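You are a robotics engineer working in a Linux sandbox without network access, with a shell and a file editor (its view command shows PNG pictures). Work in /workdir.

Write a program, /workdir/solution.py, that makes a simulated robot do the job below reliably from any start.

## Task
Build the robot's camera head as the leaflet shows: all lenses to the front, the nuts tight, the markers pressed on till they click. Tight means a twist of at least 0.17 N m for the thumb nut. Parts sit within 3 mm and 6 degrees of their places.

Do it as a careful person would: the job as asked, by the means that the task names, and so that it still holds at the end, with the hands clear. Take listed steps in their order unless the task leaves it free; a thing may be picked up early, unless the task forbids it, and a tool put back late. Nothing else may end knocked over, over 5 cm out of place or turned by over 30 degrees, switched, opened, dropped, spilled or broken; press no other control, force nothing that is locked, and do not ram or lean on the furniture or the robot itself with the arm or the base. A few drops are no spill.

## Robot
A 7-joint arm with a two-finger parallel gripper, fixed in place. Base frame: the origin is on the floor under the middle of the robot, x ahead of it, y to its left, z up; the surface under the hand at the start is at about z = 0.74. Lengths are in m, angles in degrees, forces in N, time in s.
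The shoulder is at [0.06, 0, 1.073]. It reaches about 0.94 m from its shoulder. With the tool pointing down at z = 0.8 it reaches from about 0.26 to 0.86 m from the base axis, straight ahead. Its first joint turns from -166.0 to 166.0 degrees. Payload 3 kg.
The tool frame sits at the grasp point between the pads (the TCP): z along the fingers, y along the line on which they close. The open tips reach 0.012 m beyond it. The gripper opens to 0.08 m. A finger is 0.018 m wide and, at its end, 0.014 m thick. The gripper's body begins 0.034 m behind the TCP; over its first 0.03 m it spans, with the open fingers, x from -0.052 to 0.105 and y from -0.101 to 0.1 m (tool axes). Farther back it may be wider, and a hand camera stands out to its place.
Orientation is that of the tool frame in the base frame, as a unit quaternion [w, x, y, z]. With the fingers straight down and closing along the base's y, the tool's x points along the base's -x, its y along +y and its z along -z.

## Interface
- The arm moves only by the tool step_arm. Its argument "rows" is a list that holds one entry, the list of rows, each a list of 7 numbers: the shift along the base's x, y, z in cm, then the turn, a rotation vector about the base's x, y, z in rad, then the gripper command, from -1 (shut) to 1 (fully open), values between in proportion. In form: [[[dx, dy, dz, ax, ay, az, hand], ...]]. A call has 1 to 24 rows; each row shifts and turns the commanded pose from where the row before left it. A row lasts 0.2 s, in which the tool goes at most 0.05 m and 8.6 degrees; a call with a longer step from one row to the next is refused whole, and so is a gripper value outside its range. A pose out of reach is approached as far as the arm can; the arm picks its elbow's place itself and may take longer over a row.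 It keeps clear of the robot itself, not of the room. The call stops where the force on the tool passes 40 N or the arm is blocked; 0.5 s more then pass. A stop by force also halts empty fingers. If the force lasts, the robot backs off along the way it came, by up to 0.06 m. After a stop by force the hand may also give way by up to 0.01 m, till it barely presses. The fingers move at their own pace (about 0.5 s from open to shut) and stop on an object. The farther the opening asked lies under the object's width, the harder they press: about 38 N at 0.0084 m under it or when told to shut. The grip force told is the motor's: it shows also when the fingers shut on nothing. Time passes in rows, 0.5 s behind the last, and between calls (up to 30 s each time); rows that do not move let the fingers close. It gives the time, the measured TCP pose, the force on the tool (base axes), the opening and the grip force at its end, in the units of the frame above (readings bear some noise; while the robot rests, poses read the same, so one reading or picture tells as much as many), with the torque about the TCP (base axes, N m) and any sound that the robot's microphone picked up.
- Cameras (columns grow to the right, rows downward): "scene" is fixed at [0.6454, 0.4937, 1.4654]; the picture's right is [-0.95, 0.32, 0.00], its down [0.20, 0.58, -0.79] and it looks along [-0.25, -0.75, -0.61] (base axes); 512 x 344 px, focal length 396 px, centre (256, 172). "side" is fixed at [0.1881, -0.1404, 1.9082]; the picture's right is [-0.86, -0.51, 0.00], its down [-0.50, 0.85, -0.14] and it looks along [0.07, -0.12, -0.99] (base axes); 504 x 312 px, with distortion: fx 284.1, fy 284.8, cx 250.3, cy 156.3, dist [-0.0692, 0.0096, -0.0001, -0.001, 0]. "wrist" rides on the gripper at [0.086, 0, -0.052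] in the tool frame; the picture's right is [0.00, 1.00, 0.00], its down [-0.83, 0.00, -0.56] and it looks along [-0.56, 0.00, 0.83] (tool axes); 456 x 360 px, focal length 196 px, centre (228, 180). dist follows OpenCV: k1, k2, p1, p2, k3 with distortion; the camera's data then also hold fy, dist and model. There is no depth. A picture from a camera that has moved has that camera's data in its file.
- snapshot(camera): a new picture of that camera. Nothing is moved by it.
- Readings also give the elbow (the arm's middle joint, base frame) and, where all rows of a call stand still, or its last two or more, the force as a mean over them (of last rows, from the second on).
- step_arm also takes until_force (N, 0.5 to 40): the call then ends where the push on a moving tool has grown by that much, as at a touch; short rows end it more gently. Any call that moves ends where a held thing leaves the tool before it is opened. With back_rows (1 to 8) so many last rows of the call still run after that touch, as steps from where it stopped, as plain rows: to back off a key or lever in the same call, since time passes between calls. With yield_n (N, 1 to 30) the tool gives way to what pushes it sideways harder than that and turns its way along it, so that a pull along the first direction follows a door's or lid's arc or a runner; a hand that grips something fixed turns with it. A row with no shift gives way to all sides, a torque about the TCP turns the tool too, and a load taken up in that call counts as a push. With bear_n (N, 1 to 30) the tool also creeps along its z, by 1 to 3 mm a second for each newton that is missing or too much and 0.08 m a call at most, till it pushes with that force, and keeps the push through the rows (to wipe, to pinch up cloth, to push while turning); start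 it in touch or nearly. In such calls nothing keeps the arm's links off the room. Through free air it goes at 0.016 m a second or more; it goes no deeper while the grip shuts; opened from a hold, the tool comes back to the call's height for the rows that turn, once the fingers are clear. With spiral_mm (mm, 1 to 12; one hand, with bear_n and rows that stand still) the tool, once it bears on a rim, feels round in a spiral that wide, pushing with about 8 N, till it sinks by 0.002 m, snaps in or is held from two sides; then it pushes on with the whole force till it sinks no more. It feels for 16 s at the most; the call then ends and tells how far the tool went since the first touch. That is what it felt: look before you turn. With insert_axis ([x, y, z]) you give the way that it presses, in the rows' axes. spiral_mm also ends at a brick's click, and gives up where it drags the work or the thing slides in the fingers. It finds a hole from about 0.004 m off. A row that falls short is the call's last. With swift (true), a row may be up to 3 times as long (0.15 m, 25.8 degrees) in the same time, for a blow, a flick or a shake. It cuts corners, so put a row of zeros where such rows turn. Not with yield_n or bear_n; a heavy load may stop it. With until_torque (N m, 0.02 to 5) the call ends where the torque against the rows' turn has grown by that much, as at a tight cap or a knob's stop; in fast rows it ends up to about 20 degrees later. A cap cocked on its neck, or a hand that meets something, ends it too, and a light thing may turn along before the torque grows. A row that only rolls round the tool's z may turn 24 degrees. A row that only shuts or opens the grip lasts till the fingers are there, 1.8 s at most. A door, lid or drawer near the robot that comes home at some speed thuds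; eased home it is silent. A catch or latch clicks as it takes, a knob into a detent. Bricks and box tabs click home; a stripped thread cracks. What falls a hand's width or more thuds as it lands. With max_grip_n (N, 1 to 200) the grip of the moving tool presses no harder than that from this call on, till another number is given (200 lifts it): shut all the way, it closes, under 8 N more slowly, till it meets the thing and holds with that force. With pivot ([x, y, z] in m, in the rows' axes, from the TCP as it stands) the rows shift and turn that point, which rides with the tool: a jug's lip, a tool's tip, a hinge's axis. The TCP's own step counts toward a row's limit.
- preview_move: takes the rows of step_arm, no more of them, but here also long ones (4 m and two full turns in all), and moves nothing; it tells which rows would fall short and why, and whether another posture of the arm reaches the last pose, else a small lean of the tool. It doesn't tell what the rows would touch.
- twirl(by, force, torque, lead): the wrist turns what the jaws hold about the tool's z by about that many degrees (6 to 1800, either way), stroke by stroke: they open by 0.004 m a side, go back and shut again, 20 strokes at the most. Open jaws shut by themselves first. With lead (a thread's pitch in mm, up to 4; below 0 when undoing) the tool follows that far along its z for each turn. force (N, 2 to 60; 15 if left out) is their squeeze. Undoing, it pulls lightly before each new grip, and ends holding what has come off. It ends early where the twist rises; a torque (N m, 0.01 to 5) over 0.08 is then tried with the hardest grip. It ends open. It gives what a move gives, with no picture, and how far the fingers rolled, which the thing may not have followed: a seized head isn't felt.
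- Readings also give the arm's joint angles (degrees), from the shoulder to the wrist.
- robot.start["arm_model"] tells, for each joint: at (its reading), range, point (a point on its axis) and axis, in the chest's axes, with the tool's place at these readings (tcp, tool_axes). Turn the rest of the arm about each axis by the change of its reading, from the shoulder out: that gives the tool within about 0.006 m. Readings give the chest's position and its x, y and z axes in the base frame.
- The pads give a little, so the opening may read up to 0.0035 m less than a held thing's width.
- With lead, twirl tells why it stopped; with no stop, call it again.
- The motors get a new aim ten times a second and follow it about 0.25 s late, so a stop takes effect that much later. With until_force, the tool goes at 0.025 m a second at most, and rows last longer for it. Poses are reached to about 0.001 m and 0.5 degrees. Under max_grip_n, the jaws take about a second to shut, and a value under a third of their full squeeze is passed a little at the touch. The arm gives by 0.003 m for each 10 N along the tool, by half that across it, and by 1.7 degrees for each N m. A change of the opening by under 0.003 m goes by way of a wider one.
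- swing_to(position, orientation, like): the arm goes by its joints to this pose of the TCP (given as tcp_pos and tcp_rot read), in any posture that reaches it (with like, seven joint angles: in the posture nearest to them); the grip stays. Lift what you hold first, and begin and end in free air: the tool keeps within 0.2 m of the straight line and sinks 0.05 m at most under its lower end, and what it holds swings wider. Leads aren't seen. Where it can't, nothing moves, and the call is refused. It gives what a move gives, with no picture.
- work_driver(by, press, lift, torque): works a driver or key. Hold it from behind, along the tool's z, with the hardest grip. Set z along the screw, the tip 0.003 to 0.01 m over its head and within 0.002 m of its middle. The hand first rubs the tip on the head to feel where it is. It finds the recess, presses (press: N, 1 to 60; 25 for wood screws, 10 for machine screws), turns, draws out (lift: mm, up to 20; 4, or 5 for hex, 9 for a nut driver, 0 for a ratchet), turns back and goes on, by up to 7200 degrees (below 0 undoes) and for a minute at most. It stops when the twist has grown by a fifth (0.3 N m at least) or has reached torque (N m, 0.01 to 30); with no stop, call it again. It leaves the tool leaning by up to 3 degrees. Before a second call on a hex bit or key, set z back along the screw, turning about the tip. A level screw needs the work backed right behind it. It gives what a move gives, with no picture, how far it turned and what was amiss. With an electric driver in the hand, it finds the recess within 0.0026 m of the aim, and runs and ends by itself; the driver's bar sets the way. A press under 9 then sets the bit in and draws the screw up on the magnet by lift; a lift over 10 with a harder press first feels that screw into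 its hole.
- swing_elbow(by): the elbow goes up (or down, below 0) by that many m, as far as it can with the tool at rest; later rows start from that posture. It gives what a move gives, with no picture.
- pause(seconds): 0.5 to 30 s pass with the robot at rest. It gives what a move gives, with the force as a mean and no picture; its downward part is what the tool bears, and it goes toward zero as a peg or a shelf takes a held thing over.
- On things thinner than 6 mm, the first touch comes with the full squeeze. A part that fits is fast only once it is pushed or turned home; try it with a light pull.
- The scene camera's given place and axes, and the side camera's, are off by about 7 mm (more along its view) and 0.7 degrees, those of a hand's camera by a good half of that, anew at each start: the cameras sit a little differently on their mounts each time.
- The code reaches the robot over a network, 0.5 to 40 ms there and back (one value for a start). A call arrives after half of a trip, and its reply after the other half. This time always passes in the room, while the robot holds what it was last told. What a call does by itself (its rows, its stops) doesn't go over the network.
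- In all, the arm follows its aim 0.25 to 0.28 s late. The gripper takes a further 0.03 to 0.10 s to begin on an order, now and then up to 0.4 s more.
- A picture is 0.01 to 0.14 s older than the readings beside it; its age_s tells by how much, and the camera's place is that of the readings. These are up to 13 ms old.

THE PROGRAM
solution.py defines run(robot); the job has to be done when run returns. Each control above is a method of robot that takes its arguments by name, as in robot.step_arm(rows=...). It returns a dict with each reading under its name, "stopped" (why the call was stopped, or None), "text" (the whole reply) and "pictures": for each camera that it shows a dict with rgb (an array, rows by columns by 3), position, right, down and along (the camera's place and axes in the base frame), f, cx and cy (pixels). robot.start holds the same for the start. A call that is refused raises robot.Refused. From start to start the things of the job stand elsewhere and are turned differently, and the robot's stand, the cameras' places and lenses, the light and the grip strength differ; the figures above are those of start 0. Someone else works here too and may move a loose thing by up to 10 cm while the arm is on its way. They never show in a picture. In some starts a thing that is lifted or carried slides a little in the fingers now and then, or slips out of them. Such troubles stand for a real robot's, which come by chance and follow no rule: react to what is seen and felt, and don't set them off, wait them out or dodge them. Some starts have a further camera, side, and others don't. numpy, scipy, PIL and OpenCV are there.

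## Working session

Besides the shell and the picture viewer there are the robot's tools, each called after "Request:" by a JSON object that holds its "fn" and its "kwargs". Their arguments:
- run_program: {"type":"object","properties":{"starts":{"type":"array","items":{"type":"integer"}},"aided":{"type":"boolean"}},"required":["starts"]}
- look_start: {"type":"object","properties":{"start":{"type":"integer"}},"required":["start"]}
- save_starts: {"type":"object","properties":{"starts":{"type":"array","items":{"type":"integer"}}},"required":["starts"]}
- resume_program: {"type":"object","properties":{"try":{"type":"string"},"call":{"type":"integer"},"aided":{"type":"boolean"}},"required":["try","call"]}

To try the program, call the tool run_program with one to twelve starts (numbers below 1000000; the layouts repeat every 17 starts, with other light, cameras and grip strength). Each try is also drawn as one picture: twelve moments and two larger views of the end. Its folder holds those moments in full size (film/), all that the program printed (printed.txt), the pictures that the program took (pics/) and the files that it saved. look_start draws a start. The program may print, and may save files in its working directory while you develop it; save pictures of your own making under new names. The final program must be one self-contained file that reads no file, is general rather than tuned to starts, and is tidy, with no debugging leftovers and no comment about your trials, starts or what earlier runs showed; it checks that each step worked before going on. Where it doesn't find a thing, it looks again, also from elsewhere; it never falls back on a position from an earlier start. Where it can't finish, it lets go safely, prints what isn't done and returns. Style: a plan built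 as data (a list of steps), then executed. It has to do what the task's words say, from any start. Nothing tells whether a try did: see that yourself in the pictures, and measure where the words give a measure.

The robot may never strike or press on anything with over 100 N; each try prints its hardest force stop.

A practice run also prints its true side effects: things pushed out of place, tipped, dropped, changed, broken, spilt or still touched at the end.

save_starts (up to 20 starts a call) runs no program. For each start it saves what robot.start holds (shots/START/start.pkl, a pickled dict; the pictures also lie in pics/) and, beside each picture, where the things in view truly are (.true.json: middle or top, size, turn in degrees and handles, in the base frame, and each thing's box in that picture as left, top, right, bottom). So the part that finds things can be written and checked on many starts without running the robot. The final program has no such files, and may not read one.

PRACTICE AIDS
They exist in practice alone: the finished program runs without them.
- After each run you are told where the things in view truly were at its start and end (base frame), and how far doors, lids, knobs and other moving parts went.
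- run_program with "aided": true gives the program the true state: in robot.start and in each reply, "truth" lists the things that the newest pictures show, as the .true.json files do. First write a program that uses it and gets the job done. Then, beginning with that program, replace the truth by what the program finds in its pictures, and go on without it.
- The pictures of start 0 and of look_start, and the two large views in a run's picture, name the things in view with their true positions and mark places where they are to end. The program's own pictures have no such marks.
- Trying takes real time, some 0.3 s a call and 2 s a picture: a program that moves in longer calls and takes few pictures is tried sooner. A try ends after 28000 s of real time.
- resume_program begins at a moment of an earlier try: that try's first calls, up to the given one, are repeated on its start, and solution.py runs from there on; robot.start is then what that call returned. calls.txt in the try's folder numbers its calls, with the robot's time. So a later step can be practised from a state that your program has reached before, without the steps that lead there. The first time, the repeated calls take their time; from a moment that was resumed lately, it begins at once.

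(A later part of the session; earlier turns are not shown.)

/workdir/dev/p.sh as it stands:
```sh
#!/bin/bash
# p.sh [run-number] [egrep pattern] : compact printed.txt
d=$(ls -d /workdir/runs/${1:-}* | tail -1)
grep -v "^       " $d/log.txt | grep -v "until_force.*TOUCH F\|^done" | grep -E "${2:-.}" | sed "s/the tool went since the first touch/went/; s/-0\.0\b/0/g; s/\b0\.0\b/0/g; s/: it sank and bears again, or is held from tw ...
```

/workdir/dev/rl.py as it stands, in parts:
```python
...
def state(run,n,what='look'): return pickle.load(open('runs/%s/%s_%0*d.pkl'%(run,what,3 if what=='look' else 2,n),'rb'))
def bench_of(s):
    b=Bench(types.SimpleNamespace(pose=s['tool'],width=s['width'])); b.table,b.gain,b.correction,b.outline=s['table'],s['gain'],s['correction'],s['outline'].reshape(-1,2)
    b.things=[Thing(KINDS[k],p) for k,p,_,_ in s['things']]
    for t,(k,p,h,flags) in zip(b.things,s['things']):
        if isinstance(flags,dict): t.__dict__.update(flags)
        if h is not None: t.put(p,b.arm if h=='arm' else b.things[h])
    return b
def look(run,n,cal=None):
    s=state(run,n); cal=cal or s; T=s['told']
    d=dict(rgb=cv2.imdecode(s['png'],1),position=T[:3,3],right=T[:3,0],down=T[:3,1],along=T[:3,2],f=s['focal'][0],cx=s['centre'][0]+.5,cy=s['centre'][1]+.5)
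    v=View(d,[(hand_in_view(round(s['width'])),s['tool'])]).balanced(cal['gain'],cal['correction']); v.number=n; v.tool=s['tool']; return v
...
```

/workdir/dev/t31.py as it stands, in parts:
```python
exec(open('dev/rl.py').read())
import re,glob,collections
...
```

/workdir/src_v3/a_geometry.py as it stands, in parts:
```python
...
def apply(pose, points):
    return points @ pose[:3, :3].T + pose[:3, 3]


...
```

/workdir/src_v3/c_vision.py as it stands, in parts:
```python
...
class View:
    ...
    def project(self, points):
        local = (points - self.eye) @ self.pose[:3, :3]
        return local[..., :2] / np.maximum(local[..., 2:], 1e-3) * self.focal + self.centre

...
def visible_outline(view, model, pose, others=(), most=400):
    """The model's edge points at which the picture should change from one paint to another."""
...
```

View /workdir/v/a.png

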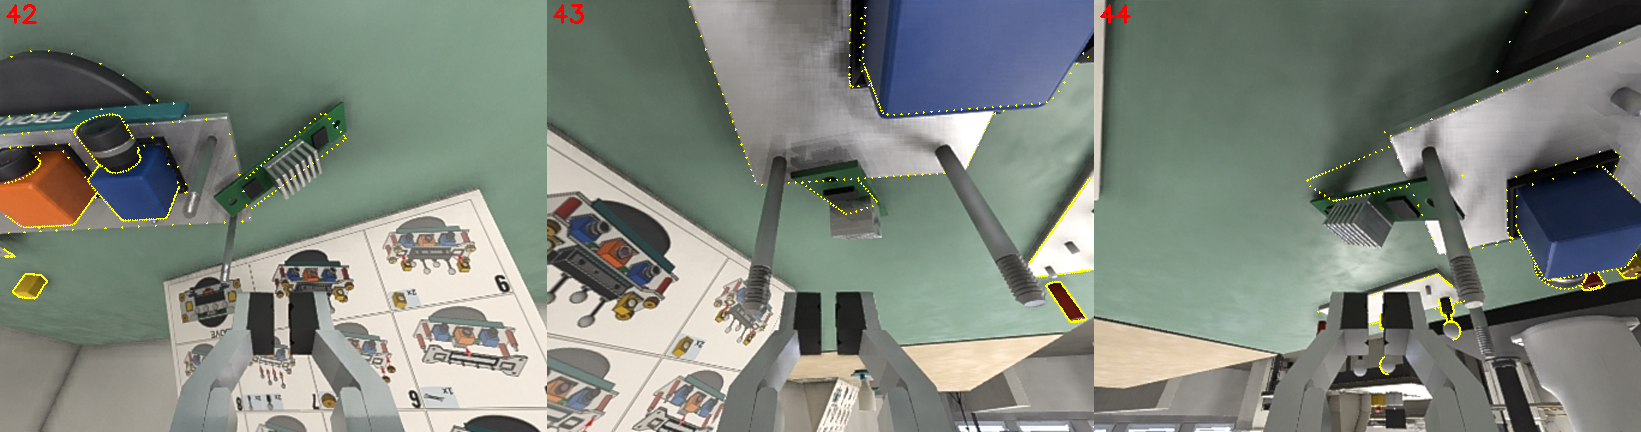

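```bash
cd /workdir && dev/p.sh 026_start6 . 200 | sed -n '/STEP 1 /,/STEP 2 /p' | head; dev/p.sh 026_start14 . 200 | sed -n '/STEP 24 /,/STEP 25 /p' | grep -v "  match" | head -30; grep -B8 -A4 "heard: pop" runs/026_*/log.txt | cut -c10-220
```

```text
 34 54.2 STEP 1 find the parts
 34 54.2 stock missing ['top plate'] 13.6s
 34 54.2 MISHAP not found: top plate
 34 54.2 PRINT setback at find the parts: not found: top plate
 35 71.4 STEP 1 find the parts
 41 78.1 ODD SWING [30.0, 0, 7.0, 114.0, 0, 80.0, 0] [55.0, 0, 0, 114.0, 0, 80.0, 0] [38.0, 0, 17.0, 114.0, 0, 80.0, 0]
 43 79.7 ODD SWING [38.0, 0, 17.0, 114.0, 0, 80.0, 0] [74.0, 0, 0, 114.0, 0, 80.0, 0] [47.0, 1.0, 27.0, 114.0, 0, 80.0, 0]
 53 87.2 stock missing [] 2.0s
 53 87.2 PRINT done: find the parts
 53 87.2 STEP 2 left blue camera
 502 1363.4 STEP 24 depth sensor
 506 1372.8 match depth sensor [95] q 0.91 e 254 d [0.4 0.2 0|0 0 0]
 506 1372.8 ways depth sensor [95] 0.1s q 0.91 e 254 r0 [411.0 340.9 740.3|0 0 -17.3] d [0 0 0|0 0 0] | next [(206, 0)]
 506 1372.8 route depth sensor cost 31 2.7s lean 0/26 w 24 to r0
 507 1377.7 ODD SWING [21.0, 2.0, 24.0, 143.0, 16.0, 22.0, -42.0] [48.0, -1.0, 0, 142.0, 0, 39.0, -114.0] [22.0, -1.0, 26.0, 142.0, 0, 39.0, -115.0]
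 510 1386.0 match depth sensor [96] q 0.92 e 256 d [0.1 0.3 0|0 0 0]
 514 1389.5 match depth sensor [97] q 0.83 e 229 d [-0.3 -0.9 0|0 0 0.6]
 515 1390.8 picked depth sensor w 23.7 local [38.0 -0.2 28.5|-179.8 0.1 -0.5]
 518 1398.1 TRUTH depth sensor [0.514, 0.432, 0.88] yaw -36.0 tilt 26 off 0
 519 1398.1 HOLD CHANGED [98] 0.1s [38.2 2.6 26.9|171.2 0.7 -0.6]
 519 1398.1 MISHAP the depth sensor has slid too far in the fingers
 519 1398.1 PRINT setback at depth sensor: the depth sensor has slid too far in the fingers
 524 1412.5 TRUTH depth sensor [0.572, 0.09, 0.787] yaw 10.0 tilt 26 off 2
 525 1412.5 hold [99] 0.0s [38.2 2.6 26.9|171.2 0.7 -0.6]
 526 1416.1 lower short 2.53 F [-0.3, 0.4, 1.3] off [-0.5 0.3 2.6|0 0.1 0.3]
 528 1419.0 STEP 24 depth sensor
 533 1435.8 match depth sensor [100] q 0.95 e 216 d [0 4.5 0|0 0 2.6]
 533 1435.8 ways depth sensor [100] 0.1s q 0.95 e 216 r0 [571.8 90.9 740.3|0 0 12.8] d [0 0 0|0 0 0] | next [(173, 0)]
 533 1435.8 route depth sensor cost 23 0.5s lean 0/26 w 24 to r0
 537 1447.7 match depth sensor [101] q 0.94 e 189 d [0 0.1 0|0 0 0]
 541 1451.2 match depth sensor [102] q 0.80 e 157 d [0 0.1 0|0 0 0]
 542 1452.5 picked depth sensor w 23.5 local [1.6 -0.1 28.3|-179.8 0.1 -179.9]
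 546 1460.5 hold [103] 0.1s [1.6 -0.1 28.3|-179.8 0.1 -179.9]
 546 1460.5 match top plate [103] q 0.73 e 131 d [-0.2 -0.2 0|0 0 -0.1]
 548 1464.0 lower short -0.16 F [-0.1, 0, 0.3] off [0.7 -0.3 0|0 0 -0.1]
 551 1468.8 lower short 0.17 F [1.0, 1.2, 0.8] off [0.1 0.8 -0.2|0.2 0 0.2]
 554 1471.5 match top plate [104] q 0.66 e 119 d [-0.1 0.2 0|0 0 0.3]
 554 1471.5 match depth sensor [104] q 0.50 e 20 d [0.8 0.3 0|0 0 -0.2]
 554 1471.5 PRINT done: depth sensor
 554 1471.5 STEP 25 left lamp
start4/log.txt- 437 1285.7   ODD SWING [40.0, -7.0, 2.0, 155.0, 1.0, 32.0, -49.0] [6.0, -1.0, -7.0, 148.0, 0.0, 33.0, -41.0] [16.0, -1.0, -17.0, 148.0, -0.0, 33.0, -41.0]
start4/log.txt- 439 1288.1   hold [87] 0.5s [-0.5 -0.3 37.0|180.0 -0.2 90.0]
start4/log.txt- 439 1288.1   match top plate [87] q 0.71 e 185 d [0.5 -1.0 0.0|0.0 0.0 0.0]
start4/log.txt- 441 1290.0   CALL step_arm {'until_force': 3} | stopped in row 3: TOUCH F [0.2, 0.8, 0.8] T [-0.01, 0.02, -0.01] z 882.1 w 16.9
start4/log.txt- 441 1291.2   lower short 10.78 F [0.2, 0.8, 0.8] off [0.2 -1.2 10.8|-0.2 -0.0 -0.1]
start4/log.txt- 442 1291.2   CALL step_arm {'bear_n': 5, 'spiral_mm': 3} | the tool went since the first touch: [-0.0022, 0.0021, -0.0093] stopped in row 8: it sank and bears again, or is held from two sides F [
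start4/log.txt- 443 1296.6   CALL step_arm {'bear_n': 12} |  F [-3.0, 0.0, 11.5] T [0.03, 0.15, -0.02] z 872.0 w 16.9
start4/log.txt- 447 1302.5   CALL step_arm {'bear_n': 20} | heard: snap F [-5.0, -2.5, 19.4] T [0.13, 0.14, 0.02] z 865.5 w 17.2
start4/log.txt: 448 1304.7   CALL step_arm {} | heard: pop F [0.0, -0.4, -0.3] T [-0.01, -0.03, -0.02] z 865.4 w 23.0
start4/log.txt- 450 1307.8   match top plate [88] q 0.64 e 165 d [0.4 0.3 0.0|0.0 0.0 0.0]
start4/log.txt- 450 1307.8   match short marker [88] q 0.44 e 36 d [-0.3 0.1 0.0|0.0 0.0 0.0]
start4/log.txt- 451 1309.0   ODD SWING [16.0, -2.0, -16.0, 149.0, -0.0, 33.0, -40.0] [-1.0, -1.0, 2.0, 141.0, -6.0, 54.0, -196.0] [17.0, -1.0, -16.0, 141.0, -7.0, 54.0, -196.0]
start4/log.txt- 457 1325.4   match top plate [91] q 0.64 e 173 d [0.4 -0.4 0.0|0.0 0.0 -0.1]
```

```bash
cd /workdir && grep -h "HOLD CHANGED\|REFUSED\|NOTICE\|review\|DETOUR" runs/026_*/log.txt -H | grep -v start15 | cut -c10-170 | sed 's/\/log.txt://; s/  */ /g'; grep -h "STEP 24 " -A30 runs/026_*/log.txt | grep "lower short" | cut -c14-130 | head -30
```

```text
start12 94 168.1 review lost: []
start12 261 424.3 HOLD CHANGED [71] 0.0s [-2.3 0.2 18.0|178.4 -0.0 90.2]
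start12 388 919.3 review lost: []
start12 595 1493.7 HOLD CHANGED [121] 0.1s [-2.7 -0.1 32.5|-179.1 -0.2 0.2]
start12 631 1559.9 DETOUR lamp cost 21 3.8s lean 0/0 w 22 to r0
start13 101 173.8 DETOUR circuit board cost 36 1.8s lean 19/18 w 32 to r0
start14 440 1276.0 HOLD CHANGED [80] 0.0s [-0.8 5.5 37.9|179.7 8.0 89.9]
start14 519 1398.1 HOLD CHANGED [98] 0.1s [38.2 2.6 26.9|171.2 0.7 -0.6]
start14 593 1549.9 HOLD CHANGED [113] 0.1s [1.3 -1.2 25.8|179.6 6.2 -0.9]
start16 562 1582.7 HOLD CHANGED [88] 0.1s [-0.4 -4.3 36.8|179.2 -6.5 90.3]
start16 600 1635.9 HOLD CHANGED [97] 0.0s [-0.0 5.0 63.5|179.9 4.8 90.0]
start16 662 1765.7 DETOUR lamp cost 30 5.6s lean 6/6 w 25 to r0
start19 420 1215.3 HOLD CHANGED [91] 0.7s [-3.7 -0.5 38.8|173.5 -0.4 90.0]
start19 470 1295.7 HOLD CHANGED [103] 0.7s [-1.8 0.2 62.9|-176.5 -0.0 89.9]
start20 186 329.9 HOLD CHANGED [47] 0.0s [4.9 -0.4 37.0|-171.2 -1.1 89.6]
start24 72 134.6 HOLD CHANGED [24] 0.1s [0.6 0.2 31.9|-179.3 -0.6 89.6]
start24 229 407.1 HOLD CHANGED [61] 0.0s [-0.1 -0.1 19.0|-179.3 -0.4 89.8]
start24 507 1399.0 HOLD CHANGED [109] 0.1s [1.9 -1.0 25.3|177.8 6.4 0.3]
start25 113 199.0 HOLD CHANGED [32] 0.1s [0.2 -0.0 25.5|-179.6 0.3 89.9]
start25 552 1536.4 HOLD CHANGED [115] 0.1s [-4.1 -1.8 29.9|-179.1 -8.7 -0.2]
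start25 563 1553.7 DETOUR lamp cost 19 3.8s lean 0/0 w 22 to r0
start25 576 1585.4 HOLD CHANGED [121] 0.0s [0.1 -0.1 29.5|-179.8 -1.2 89.8]
start4 306 713.2 HOLD CHANGED [71] 0.0s [0.8 -0.0 18.4|-175.3 -0.3 89.9]
start4 469 1343.2 HOLD CHANGED [94] 0.7s [-1.9 1.2 39.3|176.3 0.9 90.0]
start4 527 1437.3 DETOUR depth sensor cost 70 18.1s lean 27/24 w 24 to r0
start4 540 1489.2 HOLD CHANGED [110] 0.3s [27.1 -0.2 46.5|-179.4 -26.3 0.4]
start4 582 1574.0 review lost: []
start4 595 1598.5 HOLD CHANGED [122] 0.1s [-3.2 -0.0 31.7|179.8 0.8 -0.2]
start4 674 1762.8 review lost: []
start6 358 883.4 review lost: []
start6 501 1339.9 HOLD CHANGED [103] 0.1s [-0.6 4.1 63.0|179.8 3.5 90.0]
start6 531 1385.9 DETOUR depth sensor cost 49 15.0s lean 0/0 w 24 to r0
start9 80 153.4 DETOUR blue camera cost 26 3.4s lean 0/0 w 56 to r0
start9 532 1494.0 DETOUR lamp cost 28 4.3s lean 18/18 w 25 to r0
 lower short 0.31 F [0.4, -0.4, 0.1] off [-0.9 0.5 0.1|-0.0 -0.0 -0.1]
 lower short 0.24 F [1.2, 0.9, 0.5] off [-0.0 0.9 -0.2|0.1 0.0 -0.0]
 lower short 0.00 F [-1.2, 0.3, -0.4] off [-0.3 0.2 0.0|0.3 0.3 0.1]
 lower short 0.00 F [-0.3, -0.7, 0.5] off [-0.5 0.2 -0.1|-0.0 0.2 -0.0]
 lower short 0.10 F [-0.2, -0.4, 0.3] off [-0.1 1.0 -0.4|-0.1 -0.1 0.0]
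 lower short -0.09 F [-0.7, 0.0, -1.2] off [0.5 0.1 -0.1|0.2 -0.2 0.0]
 lower short 2.53 F [-0.3, 0.4, 1.3] off [-0.5 0.3 2.6|-0.0 0.1 0.3]
 lower short -0.16 F [-0.1, 0.0, 0.3] off [0.7 -0.3 -0.0|0.0 -0.0 -0.1]
 lower short 0.17 F [1.0, 1.2, 0.8] off [0.1 0.8 -0.2|0.2 -0.0 0.2]
 lower short 0.20 F [-0.8, 0.5, 0.8] off [0.1 -0.2 0.2|-0.2 0.4 0.0]
 lower short -0.33 F [0.4, -1.0, -0.2] off [-0.0 -0.2 -0.3|0.1 -0.1 -0.1]
 lower short -0.03 F [-0.1, 0.3, -0.7] off [-0.0 0.5 -0.3|0.0 0.0 0.0]
 lower short 2.90 F [0.0, -0.2, 0.1] off [0.1 -0.4 2.9|-0.2 -0.1 0.2]
 lower short 0.24 F [0.1, 0.1, -0.3] off [-0.1 -0.2 0.4|0.1 0.0 0.3]
 lower short 0.19 F [1.4, 2.3, -0.7] off [-0.2 0.6 -0.1|0.2 0.0 -0.2]
 lower short 2.82 F [-0.7, -1.0, 1.7] off [0.3 0.9 2.7|-0.0 -0.2 -0.2]
 lower short -0.20 F [0.7, 0.1, 0.0] off [-0.7 -0.8 0.1|-0.2 0.4 0.6]
 lower short -0.06 F [-1.0, 1.2, -0.2] off [-0.0 0.7 -0.4|0.0 -0.0 -0.1]
 lower short -0.48 F [-0.1, 0.6, -0.1] off [0.5 -0.4 -0.3|-0.4 0.0 0.2]
 lower short -0.28 F [0.3, -0.7, 0.9] off [0.0 0.6 -0.6|-0.0 0.1 0.1]
 lower short 4.20 F [-1.2, -0.8, 1.6] off [0.2 -0.0 4.2|0.1 -0.0 0.0]
 lower short 2.46 F [-1.4, -0.1, -0.4] off [0.2 1.4 2.1|-0.1 0.0 0.1]
 lower short -0.43 F [1.1, -0.5, 0.1] off [-0.8 -0.6 -0.2|-0.1 0.0 0.4]
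 lower short -0.28 F [1.7, 2.9, -0.5] off [0.1 0.4 -0.5|0.1 0.0 -0.0]
 lower short -1.02 F [0.7, 0.7, -0.3] off [1.2 -1.1 -0.8|0.2 -0.2 -0.0]
 lower short -0.07 F [-0.3, -0.5, 0.8] off [0.5 0.2 -0.2|-0.1 -0.1 0.2]
 lower short 0.15 F [0.1, -0.2, -0.7] off [-0.2 -0.1 0.2|0.1 -0.3 0.3]
 lower short 3.60 F [1.8, 0.6, 0.9] off [0.9 0.2 3.6|0.1 -0.1 0.0]
 lower short -0.50 F [-0.5, -0.4, 0.6] off [-0.6 1.4 -0.5|0.0 0.0 0.1]
 lower short 0.09 F [0.6, 0.1, -0.8] off [-0.4 -0.5 0.4|-0.4 -0.1 0.0]
```

```bash
cd /workdir && cat > dev/hc.py <<'E'
"""hc.py run:look ... : held part, before (magenta) and after (yellow) check_hold"""
import sys
exec(open('dev/rl.py').read())
ims=[]
for a in sys.argv[2:]:
    st,n=a.split(':'); n=int(n); run=sys.argv[1]+'_start'+st; s=state(run,n); b=bench_of(s); v=look(run,n); t=[t for t in b.things if t.host is b.arm][0]
    half,sc=45,3; c=v.project(apply(t.pose,t.kind.model.middle)).astype(int); x0,y0=np.clip(c-half,0,v.size-2*half)
    im=cv2.resize(v.rgb.clip(0,255).astype('u1')[y0:y0+2*half,x0:x0+2*half,::-1],None,fx=sc,fy=sc,interpolation=cv2.INTER_CUBIC)
    o=visible_outline(v,t.kind.model,t.pose,[(x.kind.model,x.pose) for x in b.things if x is not t and not x.lost],most=200)
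    for q in v.project(apply(t.pose,o.points)): cv2.circle(im,tuple(np.round((q-[x0,y0]+.5)*sc*8-4).astype(int)),6,(255,0,255),-1,shift=3)
    cv2.putText(im,a,(5,22),0,.7,(0,0,255),2); ims.append(im)
ims+=[ims[0]*0]*(-len(ims)%6); cv2.imwrite('v/a.png',np.vstack([np.hstack(ims[i:i+6]) for i in range(0,len(ims),6)]))
E
python dev/hc.py 026 14:80 16:88 16:97 6:103 19:91 19:103 4:94 14:113 24:109 25:115 20:47 14:98 12:121 4:122 12:71 4:71 24:24 4:110
```

```text
(no output)
```

View /workdir/v/a.png

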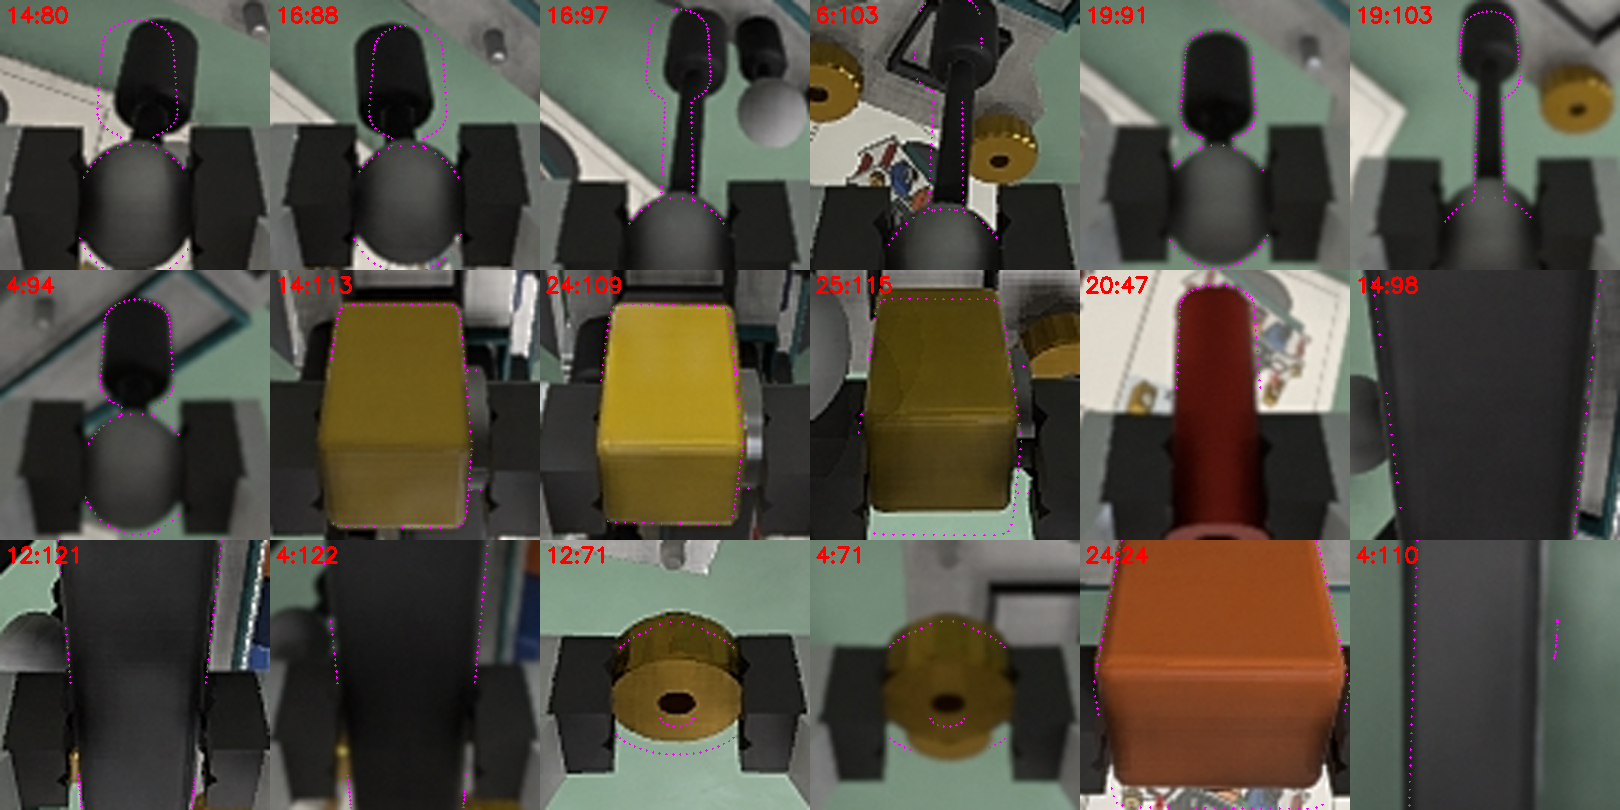

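```bash
cd /workdir && wc -l src/*.py && cat src/h_job.py
```

```text
   208 src/a_geometry.py
   188 src/b_parts.py
   219 src/c_vision.py
   125 src/d_search.py
   168 src/e_arm.py
   371 src/f_bench.py
   280 src/g_eyes.py
   526 src/h_job.py
  2085 total


# ---------------------------------------------------------------- the work

SWEEPS = [((0.36, 0.62), 1.05), ((0.5, 0.3), 1.08), ((0.68, 0.42), 1.07)]
TIPS, SUNK, TIGHT = 12.0, 2.4, 0.26


class Worker:
    """Finds, takes and fits the parts."""

    def __init__(self, robot):
        self.arm = Arm(robot)
        self.bench = Bench(self.arm)
        self.bench.learn_table([View(robot.start["pictures"]["scene"])])
        self.sweeps, self.overviews, self.checked = itertools.cycle(SWEEPS), [], []
        self.held = self.pinch = None

    def done(self):
        """The names of the steps whose work still stands."""
        return self.checked + [name for thing in self.bench.things for name in thing.steps]

    # ---- getting about

    def boxes(self):
        """The hand and what it holds."""
        boxes = hand_boxes(max(self.arm.width, self.arm.opening))
        if self.held:
            corners = apply(self.held.local, self.held.kind.model.corners) / MM
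            boxes = np.vstack([boxes, [np.c_[corners.min(0), corners.max(0)]]])
        return boxes

    def glide(self, goal):
        """Goes straight to a pose near the work, feeling for anything in the way."""
        if not self.arm.move(goal, until_force=8):
            raise Mishap("the hand met something on its way")

    def travel(self, *goals):
        """Goes to the first pose to which it finds a way: straight if that is short and clear, else over everything."""
        arm, room, boxes = self.arm, self.bench.room(), self.boxes()
        for goal in goals:
            need = min(room.clearance(pose, boxes, 12.0) for pose in (arm.pose, goal)) - 2
            near = np.linalg.norm((goal - arm.pose)[:2, 3]) < 40 * MM and apart(goal, arm.pose)[1] < 12
            if near and passable(straight(arm.pose, goal, 10 * MM), boxes, room, need):
                break
            path = plan_way(arm.pose, goal, boxes, room, self.bench.tallest() + 16 * MM)
            if path is not None:
                self.cross(path, boxes, room)
                break
        else:
            raise Mishap("there is no clear way")
        if max(apart(arm.pose, goal)) > 2:
            self.glide(goal)

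    def cross(self, path, boxes, room):
        """Rises to a path of postures and follows it: in swings where these are clear too, else row by row."""
        arm, top = self.arm, reached(path[0])
        if apart(arm.pose, top)[0] > 2 and not arm.move(top, 15 * MM):
            raise Mishap("the hand was stopped as it rose")
        for stretch in np.array_split(path, 1 + int(abs(path[-1, 0] - path[0, 0]) / 60)):
            if not (passable(map(reached, swing_path(arm.joints, stretch[-1])), boxes, room, 9.0) and arm.swing(stretch[-1])):
                arm.aim = arm.pose
                corners = itertools.pairwise([arm.pose, *map(reached, stretch)])
                if not arm.follow([pose for a, b in corners for pose in straight(a, b)]):
                    raise Mishap("the hand was stopped on its way")

    def stand_clear(self):
        bearing = np.clip(azimuth(self.arm.pose[:3, 3]), -90, 90)
        self.travel(*(tool_pose(polar(r, bearing, z), bearing) for r, z in ((0.42, 1.06), (0.36, 1.12), (0.5, 1.15))))

    def view_of(self, point, bearing, tilt, distance):
        """Goes where the camera sees the point well and takes a picture."""
        self.travel(*itertools.islice(vantages(point, bearing, tilt, distance, self.boxes(), self.bench.room()), 12))
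        return self.bench.look()

    def sweep(self):
        """Pictures of the table from high arcs round the robot, other ones each time."""
        arm, bench, views = self.arm, self.bench, []
        if arm.pose[2, 3] < 1.02:
            self.stand_clear()
        rings, z = next(self.sweeps)
        for ring in rings:
            inside = [a for a in range(-160, 161, 2) if bench.inside_table(polar(max(ring, 0.6), a, 0)) > 0.13] or [-30, 30]
            bearings = np.linspace(inside[0], inside[-1], 2 + (inside[-1] - inside[0]) // 22)
            here = azimuth(arm.pose[:3, 3])
            for bearing in bearings[::1 if abs(here - bearings[0]) < abs(here - bearings[-1]) else -1]:
                joints, strain = posture(tool_pose(polar(ring, bearing, z), bearing, -15))
                if strain < 4 and arm.swing(joints):
                    views.append(bench.look())
        bench.learn_table(views)
        return views

    # ---- getting to know the table

    def find_base(self, step):
        """Finds the base and uses it to learn the camera's exact place and the table's height."""
        bench, far = self.bench, self.sweep()
        bench.learn_colours(far)
        bench.things = []
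        if bench.take_stock([LEAFLET, BASE], bench.balanced(far), 0.15):
            raise Mishap("the base or the leaflet is not to be seen")
        base, = bench.all(BASE)
        near = [self.view_of(base.middle, azimuth(base.middle) + aside, tilt, 200)
                for aside, tilt in ((-60, 48), (0, -8), (60, 22), (120, 48), (180, 22), (240, -8))]
        if not (bench.calibrate(base, near, far) and bench.calibrate(base, near, far, self.feel_deck(base) - DECK * MM)):
            raise Mishap("the views of the base do not agree")
        bench.things, self.overviews = [base], bench.balanced(far + near)
        self.checked.append(step.name)

    def feel_deck(self, base):
        """The height of the base's deck, as the fingertips feel it."""
        arm = self.arm
        arm.grip(4)
        above = plumb(apply(base.pose, np.array([0, 25, DECK + TIPS + 8]) * MM), 4, self.bench.room())
        self.travel(above)
        missed = arm.follow([shifted(above, -z * MM * UP) for z in range(1, 17)], until_force=2)
        height = arm.pose[2, 3] - TIPS * MM
        arm.move(shifted(above, 20 * MM * UP))
        if missed:
            raise Mishap("the base is not where it seemed to be")
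        return height

    def find_parts(self, step):
        """Takes stock of all that the plan needs. A further try has new views and also looks for parts that lie askew."""
        bench, views, self.overviews = self.bench, self.overviews, []
        parts = [other.kind for other in PLAN if other.action == "fit" and other.kind is not TOP_PLATE]
        missing = bench.take_stock([LEAFLET, BASE, TRAY, PLATE_ON_STAND, *parts], views or self.sweep(), tumbled=not views)
        if missing:
            raise Mishap("not found: " + ", ".join(kind.name for kind in missing))
        both, = bench.all(PLATE_ON_STAND)
        bench.things.remove(both)
        bench.things += [Thing(STAND, both.pose), Thing(TOP_PLATE, both.pose @ at(z=RAILS))]
        self.checked.append(step.name)

    def examine(self, thing):
        """Looks at a part from its sides till it is clear how it lies and which side is its front."""
        bench, views = self.bench, []
        front = heading(spot_under(thing.kind, thing.pose)) + 90
        front += 180 * (abs(wrap(front - azimuth(thing.middle))) > 90)
        for aside in (-45, 45, 135, -135) if thing.tumbled else (0, 180, 90, -90):
            tilt = 40 if thing.tumbled or thing.kind is SENSOR else 15
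            views.append(self.view_of(thing.middle, front + aside, tilt, 110 + 600 * thing.kind.model.radius))
            if not thing.tumbled and not bench.follow(thing, views[-1]):
                views = views[-1:]
            best, *others = bench.ways(thing, views, ASKEW if thing.tumbled else FLAT)
            thing.shift(best.pose)
            if len(views) > 2 * thing.tumbled and all(best.evidence > other.evidence + CLEAR_LEAD for other in others):
                break
        thing.examined = best.quality > SURE
        thing.lost = not thing.examined
        if thing.lost:
            raise Mishap(f"the {thing.kind.name} can't be made out")
        if thing.tumbled:
            bench.review(views, thing)

    def seek(self, thing):
        """Looks for a lost thing round the place where it was, then all over the table."""
        bench, last = self.bench, thing.pose
        middle, refuted = np.r_[thing.middle[:2], bench.table], []
        for half in (0.16, 0.3, 0.9):
            if half < 0.5:
                views = [self.view_of(middle, azimuth(middle) + aside, 15, 150 + 700 * half) for aside in (-100, 0, 100)]
            else:
                views = self.sweep()
            for sighting in bench.find(thing, views, middle, half)[:4]:
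                if sighting.quality > 0.6 * SURE and all(apart(sighting.pose, pose)[0] > 30 for pose in refuted):
                    thing.shift(sighting.pose)
                    thing.lost = False
                    with contextlib.suppress(Mishap):
                        return self.examine(thing)
                    thing.shift(last)
                    thing.lost = True
                    refuted.append(sighting.pose)
            thing.tumbled |= not thing.kind.big
        raise Mishap(f"the {thing.kind.name} is nowhere to be seen")

    def seek_the_lost(self):
        for thing in self.bench.things * 2:
            if thing.lost:
                self.seek(thing)

    # ---- taking and setting down

    def choose(self, kind, seat):
        """The loose part of this kind that has fallen, or else the one that is easiest to bring to the seat."""
        def effort(thing):
            return -1 if thing.tumbled else plan_direct(kind, thing.pose, seat, self.bench.room(thing)).cost

        return min((thing for thing in self.bench.all(kind) if not thing.seated), key=effort)

    def make_out(self, thing):
        """Makes sure of how a part lies, where that is in doubt."""
        if not thing.examined and (thing.tumbled or len(thing.kind.lookalikes) > 1):
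            self.examine(thing)
        self.seek_the_lost()

    def fetch(self, thing, seat):
        """Takes a part in a grasp that suits the seat. Returns the pose, of all like ones, in which it is to go there."""
        bench, kind = self.bench, thing.kind
        for _ in range(6):
            self.make_out(thing)
            route = plan_next(kind, thing.pose, seat, bench.room(thing), bench.free_spots(thing))
            if route.cost == np.inf:
                thing.come_loose(thing.pose)
                raise Mishap(f"there is no way to grip the {kind.name}")
            if self.pick(thing, route):
                if route.final:
                    return route.place.pose
                self.set_down(route.place.pose)
        raise Mishap(f"the {kind.name} does not come to lie as it should")

    def pick(self, thing, route):
        """Grips and lifts the thing, unless a last look shows that something has moved."""
        arm, bench = self.arm, self.bench
        thing.put(route.pick.pose)
        grasp, line = inverse(thing.pose) @ route.pick.tool, way_out(thing.pose)
        arm.opening = route.pick.opening
        self.travel(shifted(route.pick.tool, HOVER * MM * line))
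        if abs(arm.width - arm.opening) > 2:
            arm.grip(arm.opening)
        view = bench.look()
        if not bench.follow(thing, view) or bench.notice(view, thing):
            return False
        thing.examined, tool = False, thing.pose @ grasp
        try:
            self.glide(shifted(tool, 25 * MM * line))
            self.glide(tool)
            arm.grip(0)
            if not route.grasp.width - 5 < arm.width < (route.grasp.width + 3 if route.final else route.pick.opening - 4):
                raise Mishap(f"the fingers missed the {thing.kind.name}")
        except Mishap:
            bench.shunned.append(tool)
            thing.come_loose(thing.pose)
            raise
        view = bench.look()
        guesses = [thing.pose] + [arm.pose @ inverse(route.grasp.tool)] * (not route.final)
        thing.put(max((bench.match(thing.kind, guess, [view], thing) for guess in guesses), key=lambda way: way.quality).pose, arm)
        self.held, self.pinch = thing, route.grasp.middle
        arm.move(shifted(arm.pose, HOVER * MM * line), 10 * MM)
        return True

    def check_hold(self, view):
        """Finds out whether the held part has slid down between the pads or swung on them. Tells whether it has stayed put."""
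        thing, closing = self.held, self.arm.pose[:3, 1]
        level = unit(np.cross(closing, UP))
        pivot = frame(apply(thing.pose, self.pinch), np.c_[level, closing, np.cross(level, closing)])

        def seen(slide, free=slack(z=5, roll=2, pitch=8)):
            guess = pivot @ slide @ inverse(pivot) @ thing.pose
            return self.bench.match(thing.kind, guess, [view], thing, free, pivot=pivot)

        best = seen(np.eye(4))
        if best.quality < GOOD:
            slides = [at(z=-drop) @ turn("y", swing) for drop in (0, 5, 10) for swing in (0, -10, 10, -22, 22)]
            slid = max((seen(slide, slack(2, 0, 4, 2, 8)) for slide in slides), key=lambda way: way.quality)
            best = slid if slid.quality > best.quality + 0.15 else best
        if best.quality < SURE / 2:
            raise Mishap(f"the {thing.kind.name} has slid far in the fingers")
        if np.less(apart(best.pose, thing.pose), (2.2, 7)).all():
            return True
        thing.put(best.pose, self.arm)
        return False

    def lower(self, goal, force, beyond=3.0):
        """Lowers the held part till it bears on something. Tells how many mm it stays above the goal."""
        tool = goal @ inverse(self.held.local)
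        heights = np.arange(self.arm.pose[2, 3] - tool[2, 3] - 2.2 * MM, -beyond * MM, -2.2 * MM)
        self.arm.aim = self.arm.pose
        self.arm.follow([shifted(tool, z * UP) for z in [*heights, -beyond * MM]], until_force=force)
        return self.short_of(goal)

    def short_of(self, goal):
        return (self.held.pose - goal)[2, 3] / MM

    def let_go(self, pose, host=None):
        """Opens the fingers and draws them back from the part, which is then taken to have this pose."""
        thing, self.held = self.held, None
        line = way_out(thing.pose)
        thing.put(pose, host)
        self.arm.grip(self.arm.width + 1 + RELEASE)
        self.arm.move(shifted(self.arm.aim, HOVER * MM * line), 6 * MM)

    def set_down(self, goal):
        """Puts the held part on the table."""
        kind, tool = self.held.kind, goal @ inverse(self.held.local)
        self.travel(shifted(tool, 30 * MM * UP))
        with contextlib.suppress(Mishap):
            self.check_hold(self.bench.look())
        goal = on_floor(kind, tool @ self.held.local, self.bench.table)
        if self.lower(goal, 3) > 12:
            raise Mishap(f"something lies where the {kind.name} was to be put down")
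        self.let_go(settled(kind, goal, self.bench.table))

    def put_aside(self):
        """Puts the held part on a free spot as it is, to be taken anew."""
        thing, room = self.held, self.bench.room()
        for spot, yaw in itertools.product(self.bench.free_spots(thing), (0, 180, 90, -90)):
            turned = turn("z", azimuth(spot) + yaw - heading(self.arm.pose)) @ frame(rotation=thing.pose[:3, :3])
            goal = on_floor(thing.kind, shifted(turned, spot), self.bench.table)
            tool = shifted(goal @ inverse(thing.local), 10 * MM * UP)
            if posture(tool)[1] + crowding(tool, UP, self.arm.width + RELEASE, room) < np.inf:
                return self.set_down(goal)
        raise Mishap(f"there is no place to put the {thing.kind.name} down")

    # ---- the ways to fit a part

    def set_in(self, goal):
        for sunk in (SUNK / 2, SUNK):
            if self.lower(goal, 4) < sunk:
                return True
            self.arm.bear(8, spiral_mm=4)
        return self.short_of(goal) < SUNK

    def tip_in(self, goal):
        """Stands the part on its front edge and draws that up to the rim, so that the back can sink in."""
        if not self.set_in(goal):
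            return False
        arm, forward = self.arm, unit(-goal[:3, 1] * [1, 1, 0])
        arm.move(shifted(arm.pose, 1.8 * MM * UP))
        arm.follow([shifted(arm.aim, k * 0.5 * MM * forward) for k in range(1, 14)], until_force=2)
        return self.lower(shifted(self.held.pose, -self.short_of(goal) * MM * UP), 4) < SUNK

    def press_on(self, goal):
        """Presses the part on till it clicks. Where it jams, the fingers let it right itself and grip it anew."""
        arm = self.arm
        arm.sounds = []
        if self.lower(goal, 3) > 4:
            arm.bear(5, spiral_mm=3)
        for force in (12, 20, 28):
            if "snap" in arm.sounds or self.short_of(goal) > 4:
                break
            arm.bear(force)
            if "snap" not in arm.sounds:
                arm.grip(arm.width + 1 + RELEASE)
                arm.move(goal @ inverse(self.held.local))
                arm.grip(0)
        return "snap" in arm.sounds

    def line_up(self, step, host, seat):
        """Brings the held part just over its seat on the host."""
        def entry():
            return shifted(host.pose @ seat, (step.entry + 4) * MM * UP) @ inverse(self.held.local)

        for _ in range(4):
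            self.travel(shifted(entry(), 20 * MM * way_out(host.pose @ seat)) @ at(y=step.aside))
            view = self.bench.look()
            if not self.check_hold(view):
                tool = host.pose @ seat @ inverse(self.held.local)
                if posture(tool)[1] + crowding(tool, UP, self.arm.width, self.bench.room()) == np.inf:
                    raise Mishap(f"the {step.kind.name} has slid too far in the fingers")
            elif self.bench.follow(host, view):
                break
        if step.aside:
            self.arm.move(shifted(entry(), 20 * MM * UP))
        self.glide(entry())

    def install(self, thing, step, host):
        seat = inverse(host.pose) @ self.fetch(thing, host.pose @ step.seat @ step.tilt)
        for _ in range(3):
            self.line_up(step, host, seat)
            if getattr(self, step.way)(host.pose @ seat):
                return self.let_go(host.pose @ seat @ inverse(step.tilt), host.root)
            self.arm.move(shifted(self.arm.pose, (step.entry + 5) * MM * UP), 5 * MM)
        raise Mishap(f"the {step.kind.name} would not go in")

    def withstands(self, nut):
        """Grips the nut hard and turns it slowly. Tells whether it bears the twist that makes it tight."""
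        arm, opening = self.arm, self.arm.width
        try:
            arm.grip(0)
            if abs(arm.width - nut.kind.grips[0].width) > 4:
                raise Mishap("the thumb nut is not on its stud")
        except Mishap:
            nut.come_loose(nut.pose, lost=True)
            raise
        tight = any(arm.follow([arm.aim @ turn("z", 2.5)]) and arm.reply["torque"][2] > TIGHT for _ in range(20))
        arm.grip(opening)
        return tight

    def misplaced(self, things, host):
        """Looks at fitted parts from three sides. Returns those that are not in their places, and how they seem to lie."""
        bench, middle = self.bench, np.mean([thing.middle for thing in things], axis=0)
        distance = 190 if len(things) > 1 else 110 + 600 * things[0].kind.model.radius
        views = [self.view_of(middle, heading(host.pose) + 90 + aside, 40, distance) for aside in (-45, 45, 180)]
        bench.follow(host, views[-1])
        host.shift(bench.match(host.kind, host.pose, views, host).pose)
        seen = {thing: bench.ways(thing, views, ASKEW)[0] for thing in things}
        return {thing: best.pose for thing, best in seen.items()
                if best.quality < SURE or not within(thing.kind, best.pose, thing.pose, 2.4, 5.5)}

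    def check_seat(self, thing, host):
        """Takes a close look at a fitted part. If it is not in its place, it counts as loose again."""
        for pose in self.misplaced([thing], host).values():
            thing.come_loose(pose)
            raise Mishap(f"the {thing.kind.name} does not sit in its place")

    # ---- the steps of the plan

    def fit(self, step):
        bench = self.bench
        host, = bench.all(step.host)
        thing = self.choose(step.kind, host.pose @ step.seat @ step.tilt)
        self.make_out(thing)
        if step.way != "press_on" and within(thing.kind, thing.pose, host.pose @ step.seat, 2, 4):
            thing.put(host.pose @ step.seat, host.root)
        else:
            self.install(thing, step, host)
        thing.steps, thing.tumbled = [step.name], False
        view = bench.look()
        bench.follow(host, view)
        seen = bench.match(thing.kind, thing.pose, [view], thing)
        if seen.quality < 0.45 or not within(thing.kind, seen.pose, thing.pose, 1.6, 3):
            self.check_seat(thing, host)

    def tighten(self, step):
        """Runs a nut down its stud till it withstands the twist."""
        arm, bench = self.arm, self.bench
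        host, = bench.all(step.host)
        nut = min(bench.all(NUT), key=lambda nut: apart(nut.pose, host.pose @ step.seat)[0])

        def grasp():
            return tool_pose(apply(host.pose @ step.seat, (8.5 + TIPS) * MM * UP), heading(arm.pose @ DOWN))

        arm.opening = 34
        self.travel(shifted(plumb(grasp()[:3, 3], arm.opening, bench.room(nut)), 25 * MM * UP))
        bench.follow(host, bench.look())
        self.glide(grasp())
        for turns in range(2, 18, 2):
            stopped = arm.call("twirl", by=720, force=15, torque=TIGHT, lead=1.0)["stopped"]
            arm.opening = arm.width
            self.glide(grasp() @ turn("z", min(0, 20 - arm.joints[6])))
            if tight := (stopped or turns >= THREAD) and self.withstands(nut):
                break
        arm.move(shifted(arm.pose, HOVER * MM * UP), 6 * MM)
        if not tight:
            raise Mishap("the thumb nut does not get tight")
        nut.put(host.pose @ step.seat, host.root)
        nut.steps.append(step.name)

    def inspect(self, step):
        host, = self.bench.all(step.host)
        for thing in self.misplaced([thing for kind in step.kind for thing in self.bench.all(kind)], host):
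            self.check_seat(thing, host)
        self.checked.append(step.name)

    def withdraw(self, step):
        self.stand_clear()
        self.checked.append(step.name)

    # ---- after a mishap

    def free_hand(self):
        """Backs off and leaves the hand empty."""
        arm, thing = self.arm, self.held
        if thing and arm.empty:
            self.held = None
            thing.come_loose(on_floor(thing.kind, thing.pose, self.bench.table), lost=True)
        if arm.opening == 0 and not self.held:
            arm.grip(arm.width + 1 + RELEASE)
        if arm.pose[2, 3] < self.bench.tallest() + 30 * MM:
            arm.move(shifted(arm.pose, 25 * MM * UP), 5 * MM, until_force=20)
        if self.held:
            self.put_aside()

    def recover(self):
        self.free_hand()
        self.seek_the_lost()


# ---------------------------------------------------------------- the plan

Step = namedtuple("Step", "name action kind host seat entry way tilt aside",
                  defaults=(None, None, None, 0.0, "set_in", np.eye(4), 0))
RIM, PIN, THREAD = 4.7, 10.0, 6.0
PATIENCE = 9
CORNERS = list(zip(("front left", "back left", "front right", "back right"), STUDS))
STUD_END = STUD_TOP - DECK - SPACER_HEIGHT
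PLAN = [
    Step("find the base", "find_base"),
    Step("find the parts", "find_parts"),
    Step("left blue camera", "fit", BLUE_CAMERA, BASE, at(-62, -16, DECK), RIM),
    Step("orange camera", "fit", ORANGE_CAMERA, BASE, at(0, -16, DECK), RIM),
    Step("right blue camera", "fit", BLUE_CAMERA, BASE, at(62, -16, DECK), RIM),
    Step("circuit board", "fit", BOARD, BASE, at(0, 28, DECK), PIN),
    *[Step(f"{name} spacer", "fit", SPACER, BASE, at(x, y, DECK), STUD_TOP - DECK) for name, (x, y) in CORNERS],
    Step("check the lower deck", "inspect", (BLUE_CAMERA, ORANGE_CAMERA, BOARD, SPACER), BASE),
    Step("top plate", "fit", TOP_PLATE, BASE, at(z=DECK + SPACER_HEIGHT), STUD_END, aside=70),
    *[step for name, (x, y) in CORNERS for step in (
        Step(f"{name} thumb nut", "fit", NUT, TOP_PLATE, at(x, y, PLATE + THREAD), STUD_END - PLATE - THREAD),
        Step(f"tighten the {name} thumb nut", "tighten", NUT, TOP_PLATE, at(x, y, PLATE)))],
    Step("left short marker", "fit", SHORT_MARKER, TOP_PLATE, at(-18, 18, PLATE), PIN, "press_on"),
    Step("right short marker", "fit", SHORT_MARKER, TOP_PLATE, at(54, 18, PLATE), PIN, "press_on"),
    Step("left long marker", "fit", LONG_MARKER, TOP_PLATE, at(-54, 18, PLATE), PIN, "press_on"),
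    Step("right long marker", "fit", LONG_MARKER, TOP_PLATE, at(18, 18, PLATE), PIN, "press_on"),
    # The sensor goes in tipped forward on its front edge, so that the hand passes the long markers.
    Step("depth sensor", "fit", SENSOR, TOP_PLATE, at(0, -11, PLATE), RIM, "tip_in", at(y=-8) @ turn("x", 26) @ at(y=12)),
    Step("left lamp", "fit", LAMP, TOP_PLATE, at(-84, 0, PLATE), RIM),
    Step("right lamp", "fit", LAMP, TOP_PLATE, at(84, 0, PLATE), RIM),
    Step("check the upper deck", "inspect", (SHORT_MARKER, LONG_MARKER, SENSOR, LAMP), TOP_PLATE),
    Step("take the hand away", "withdraw"),
]


def run(robot):
    worker, setbacks, troubled = Worker(robot), Counter(), False

    def open_steps():
        return [step for step in PLAN if step.name not in worker.done()]

    while open_steps() and max(setbacks.values(), default=0) < PATIENCE:
        step = open_steps()[0]
        try:
            if troubled:
                worker.recover()
            getattr(worker, step.action)(step)
            troubled = False
            print("done:", step.name)
        except Exception as mishap:
            troubled = True
            setbacks[step.name] += 1
            print(f"setback at {step.name}: {mishap}")
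    if open_steps():
        for last_act in (worker.free_hand, worker.free_hand, worker.stand_clear):
                last_act()
        print("NOT DONE:", ", ".join(step.name for step in open_steps()))
```

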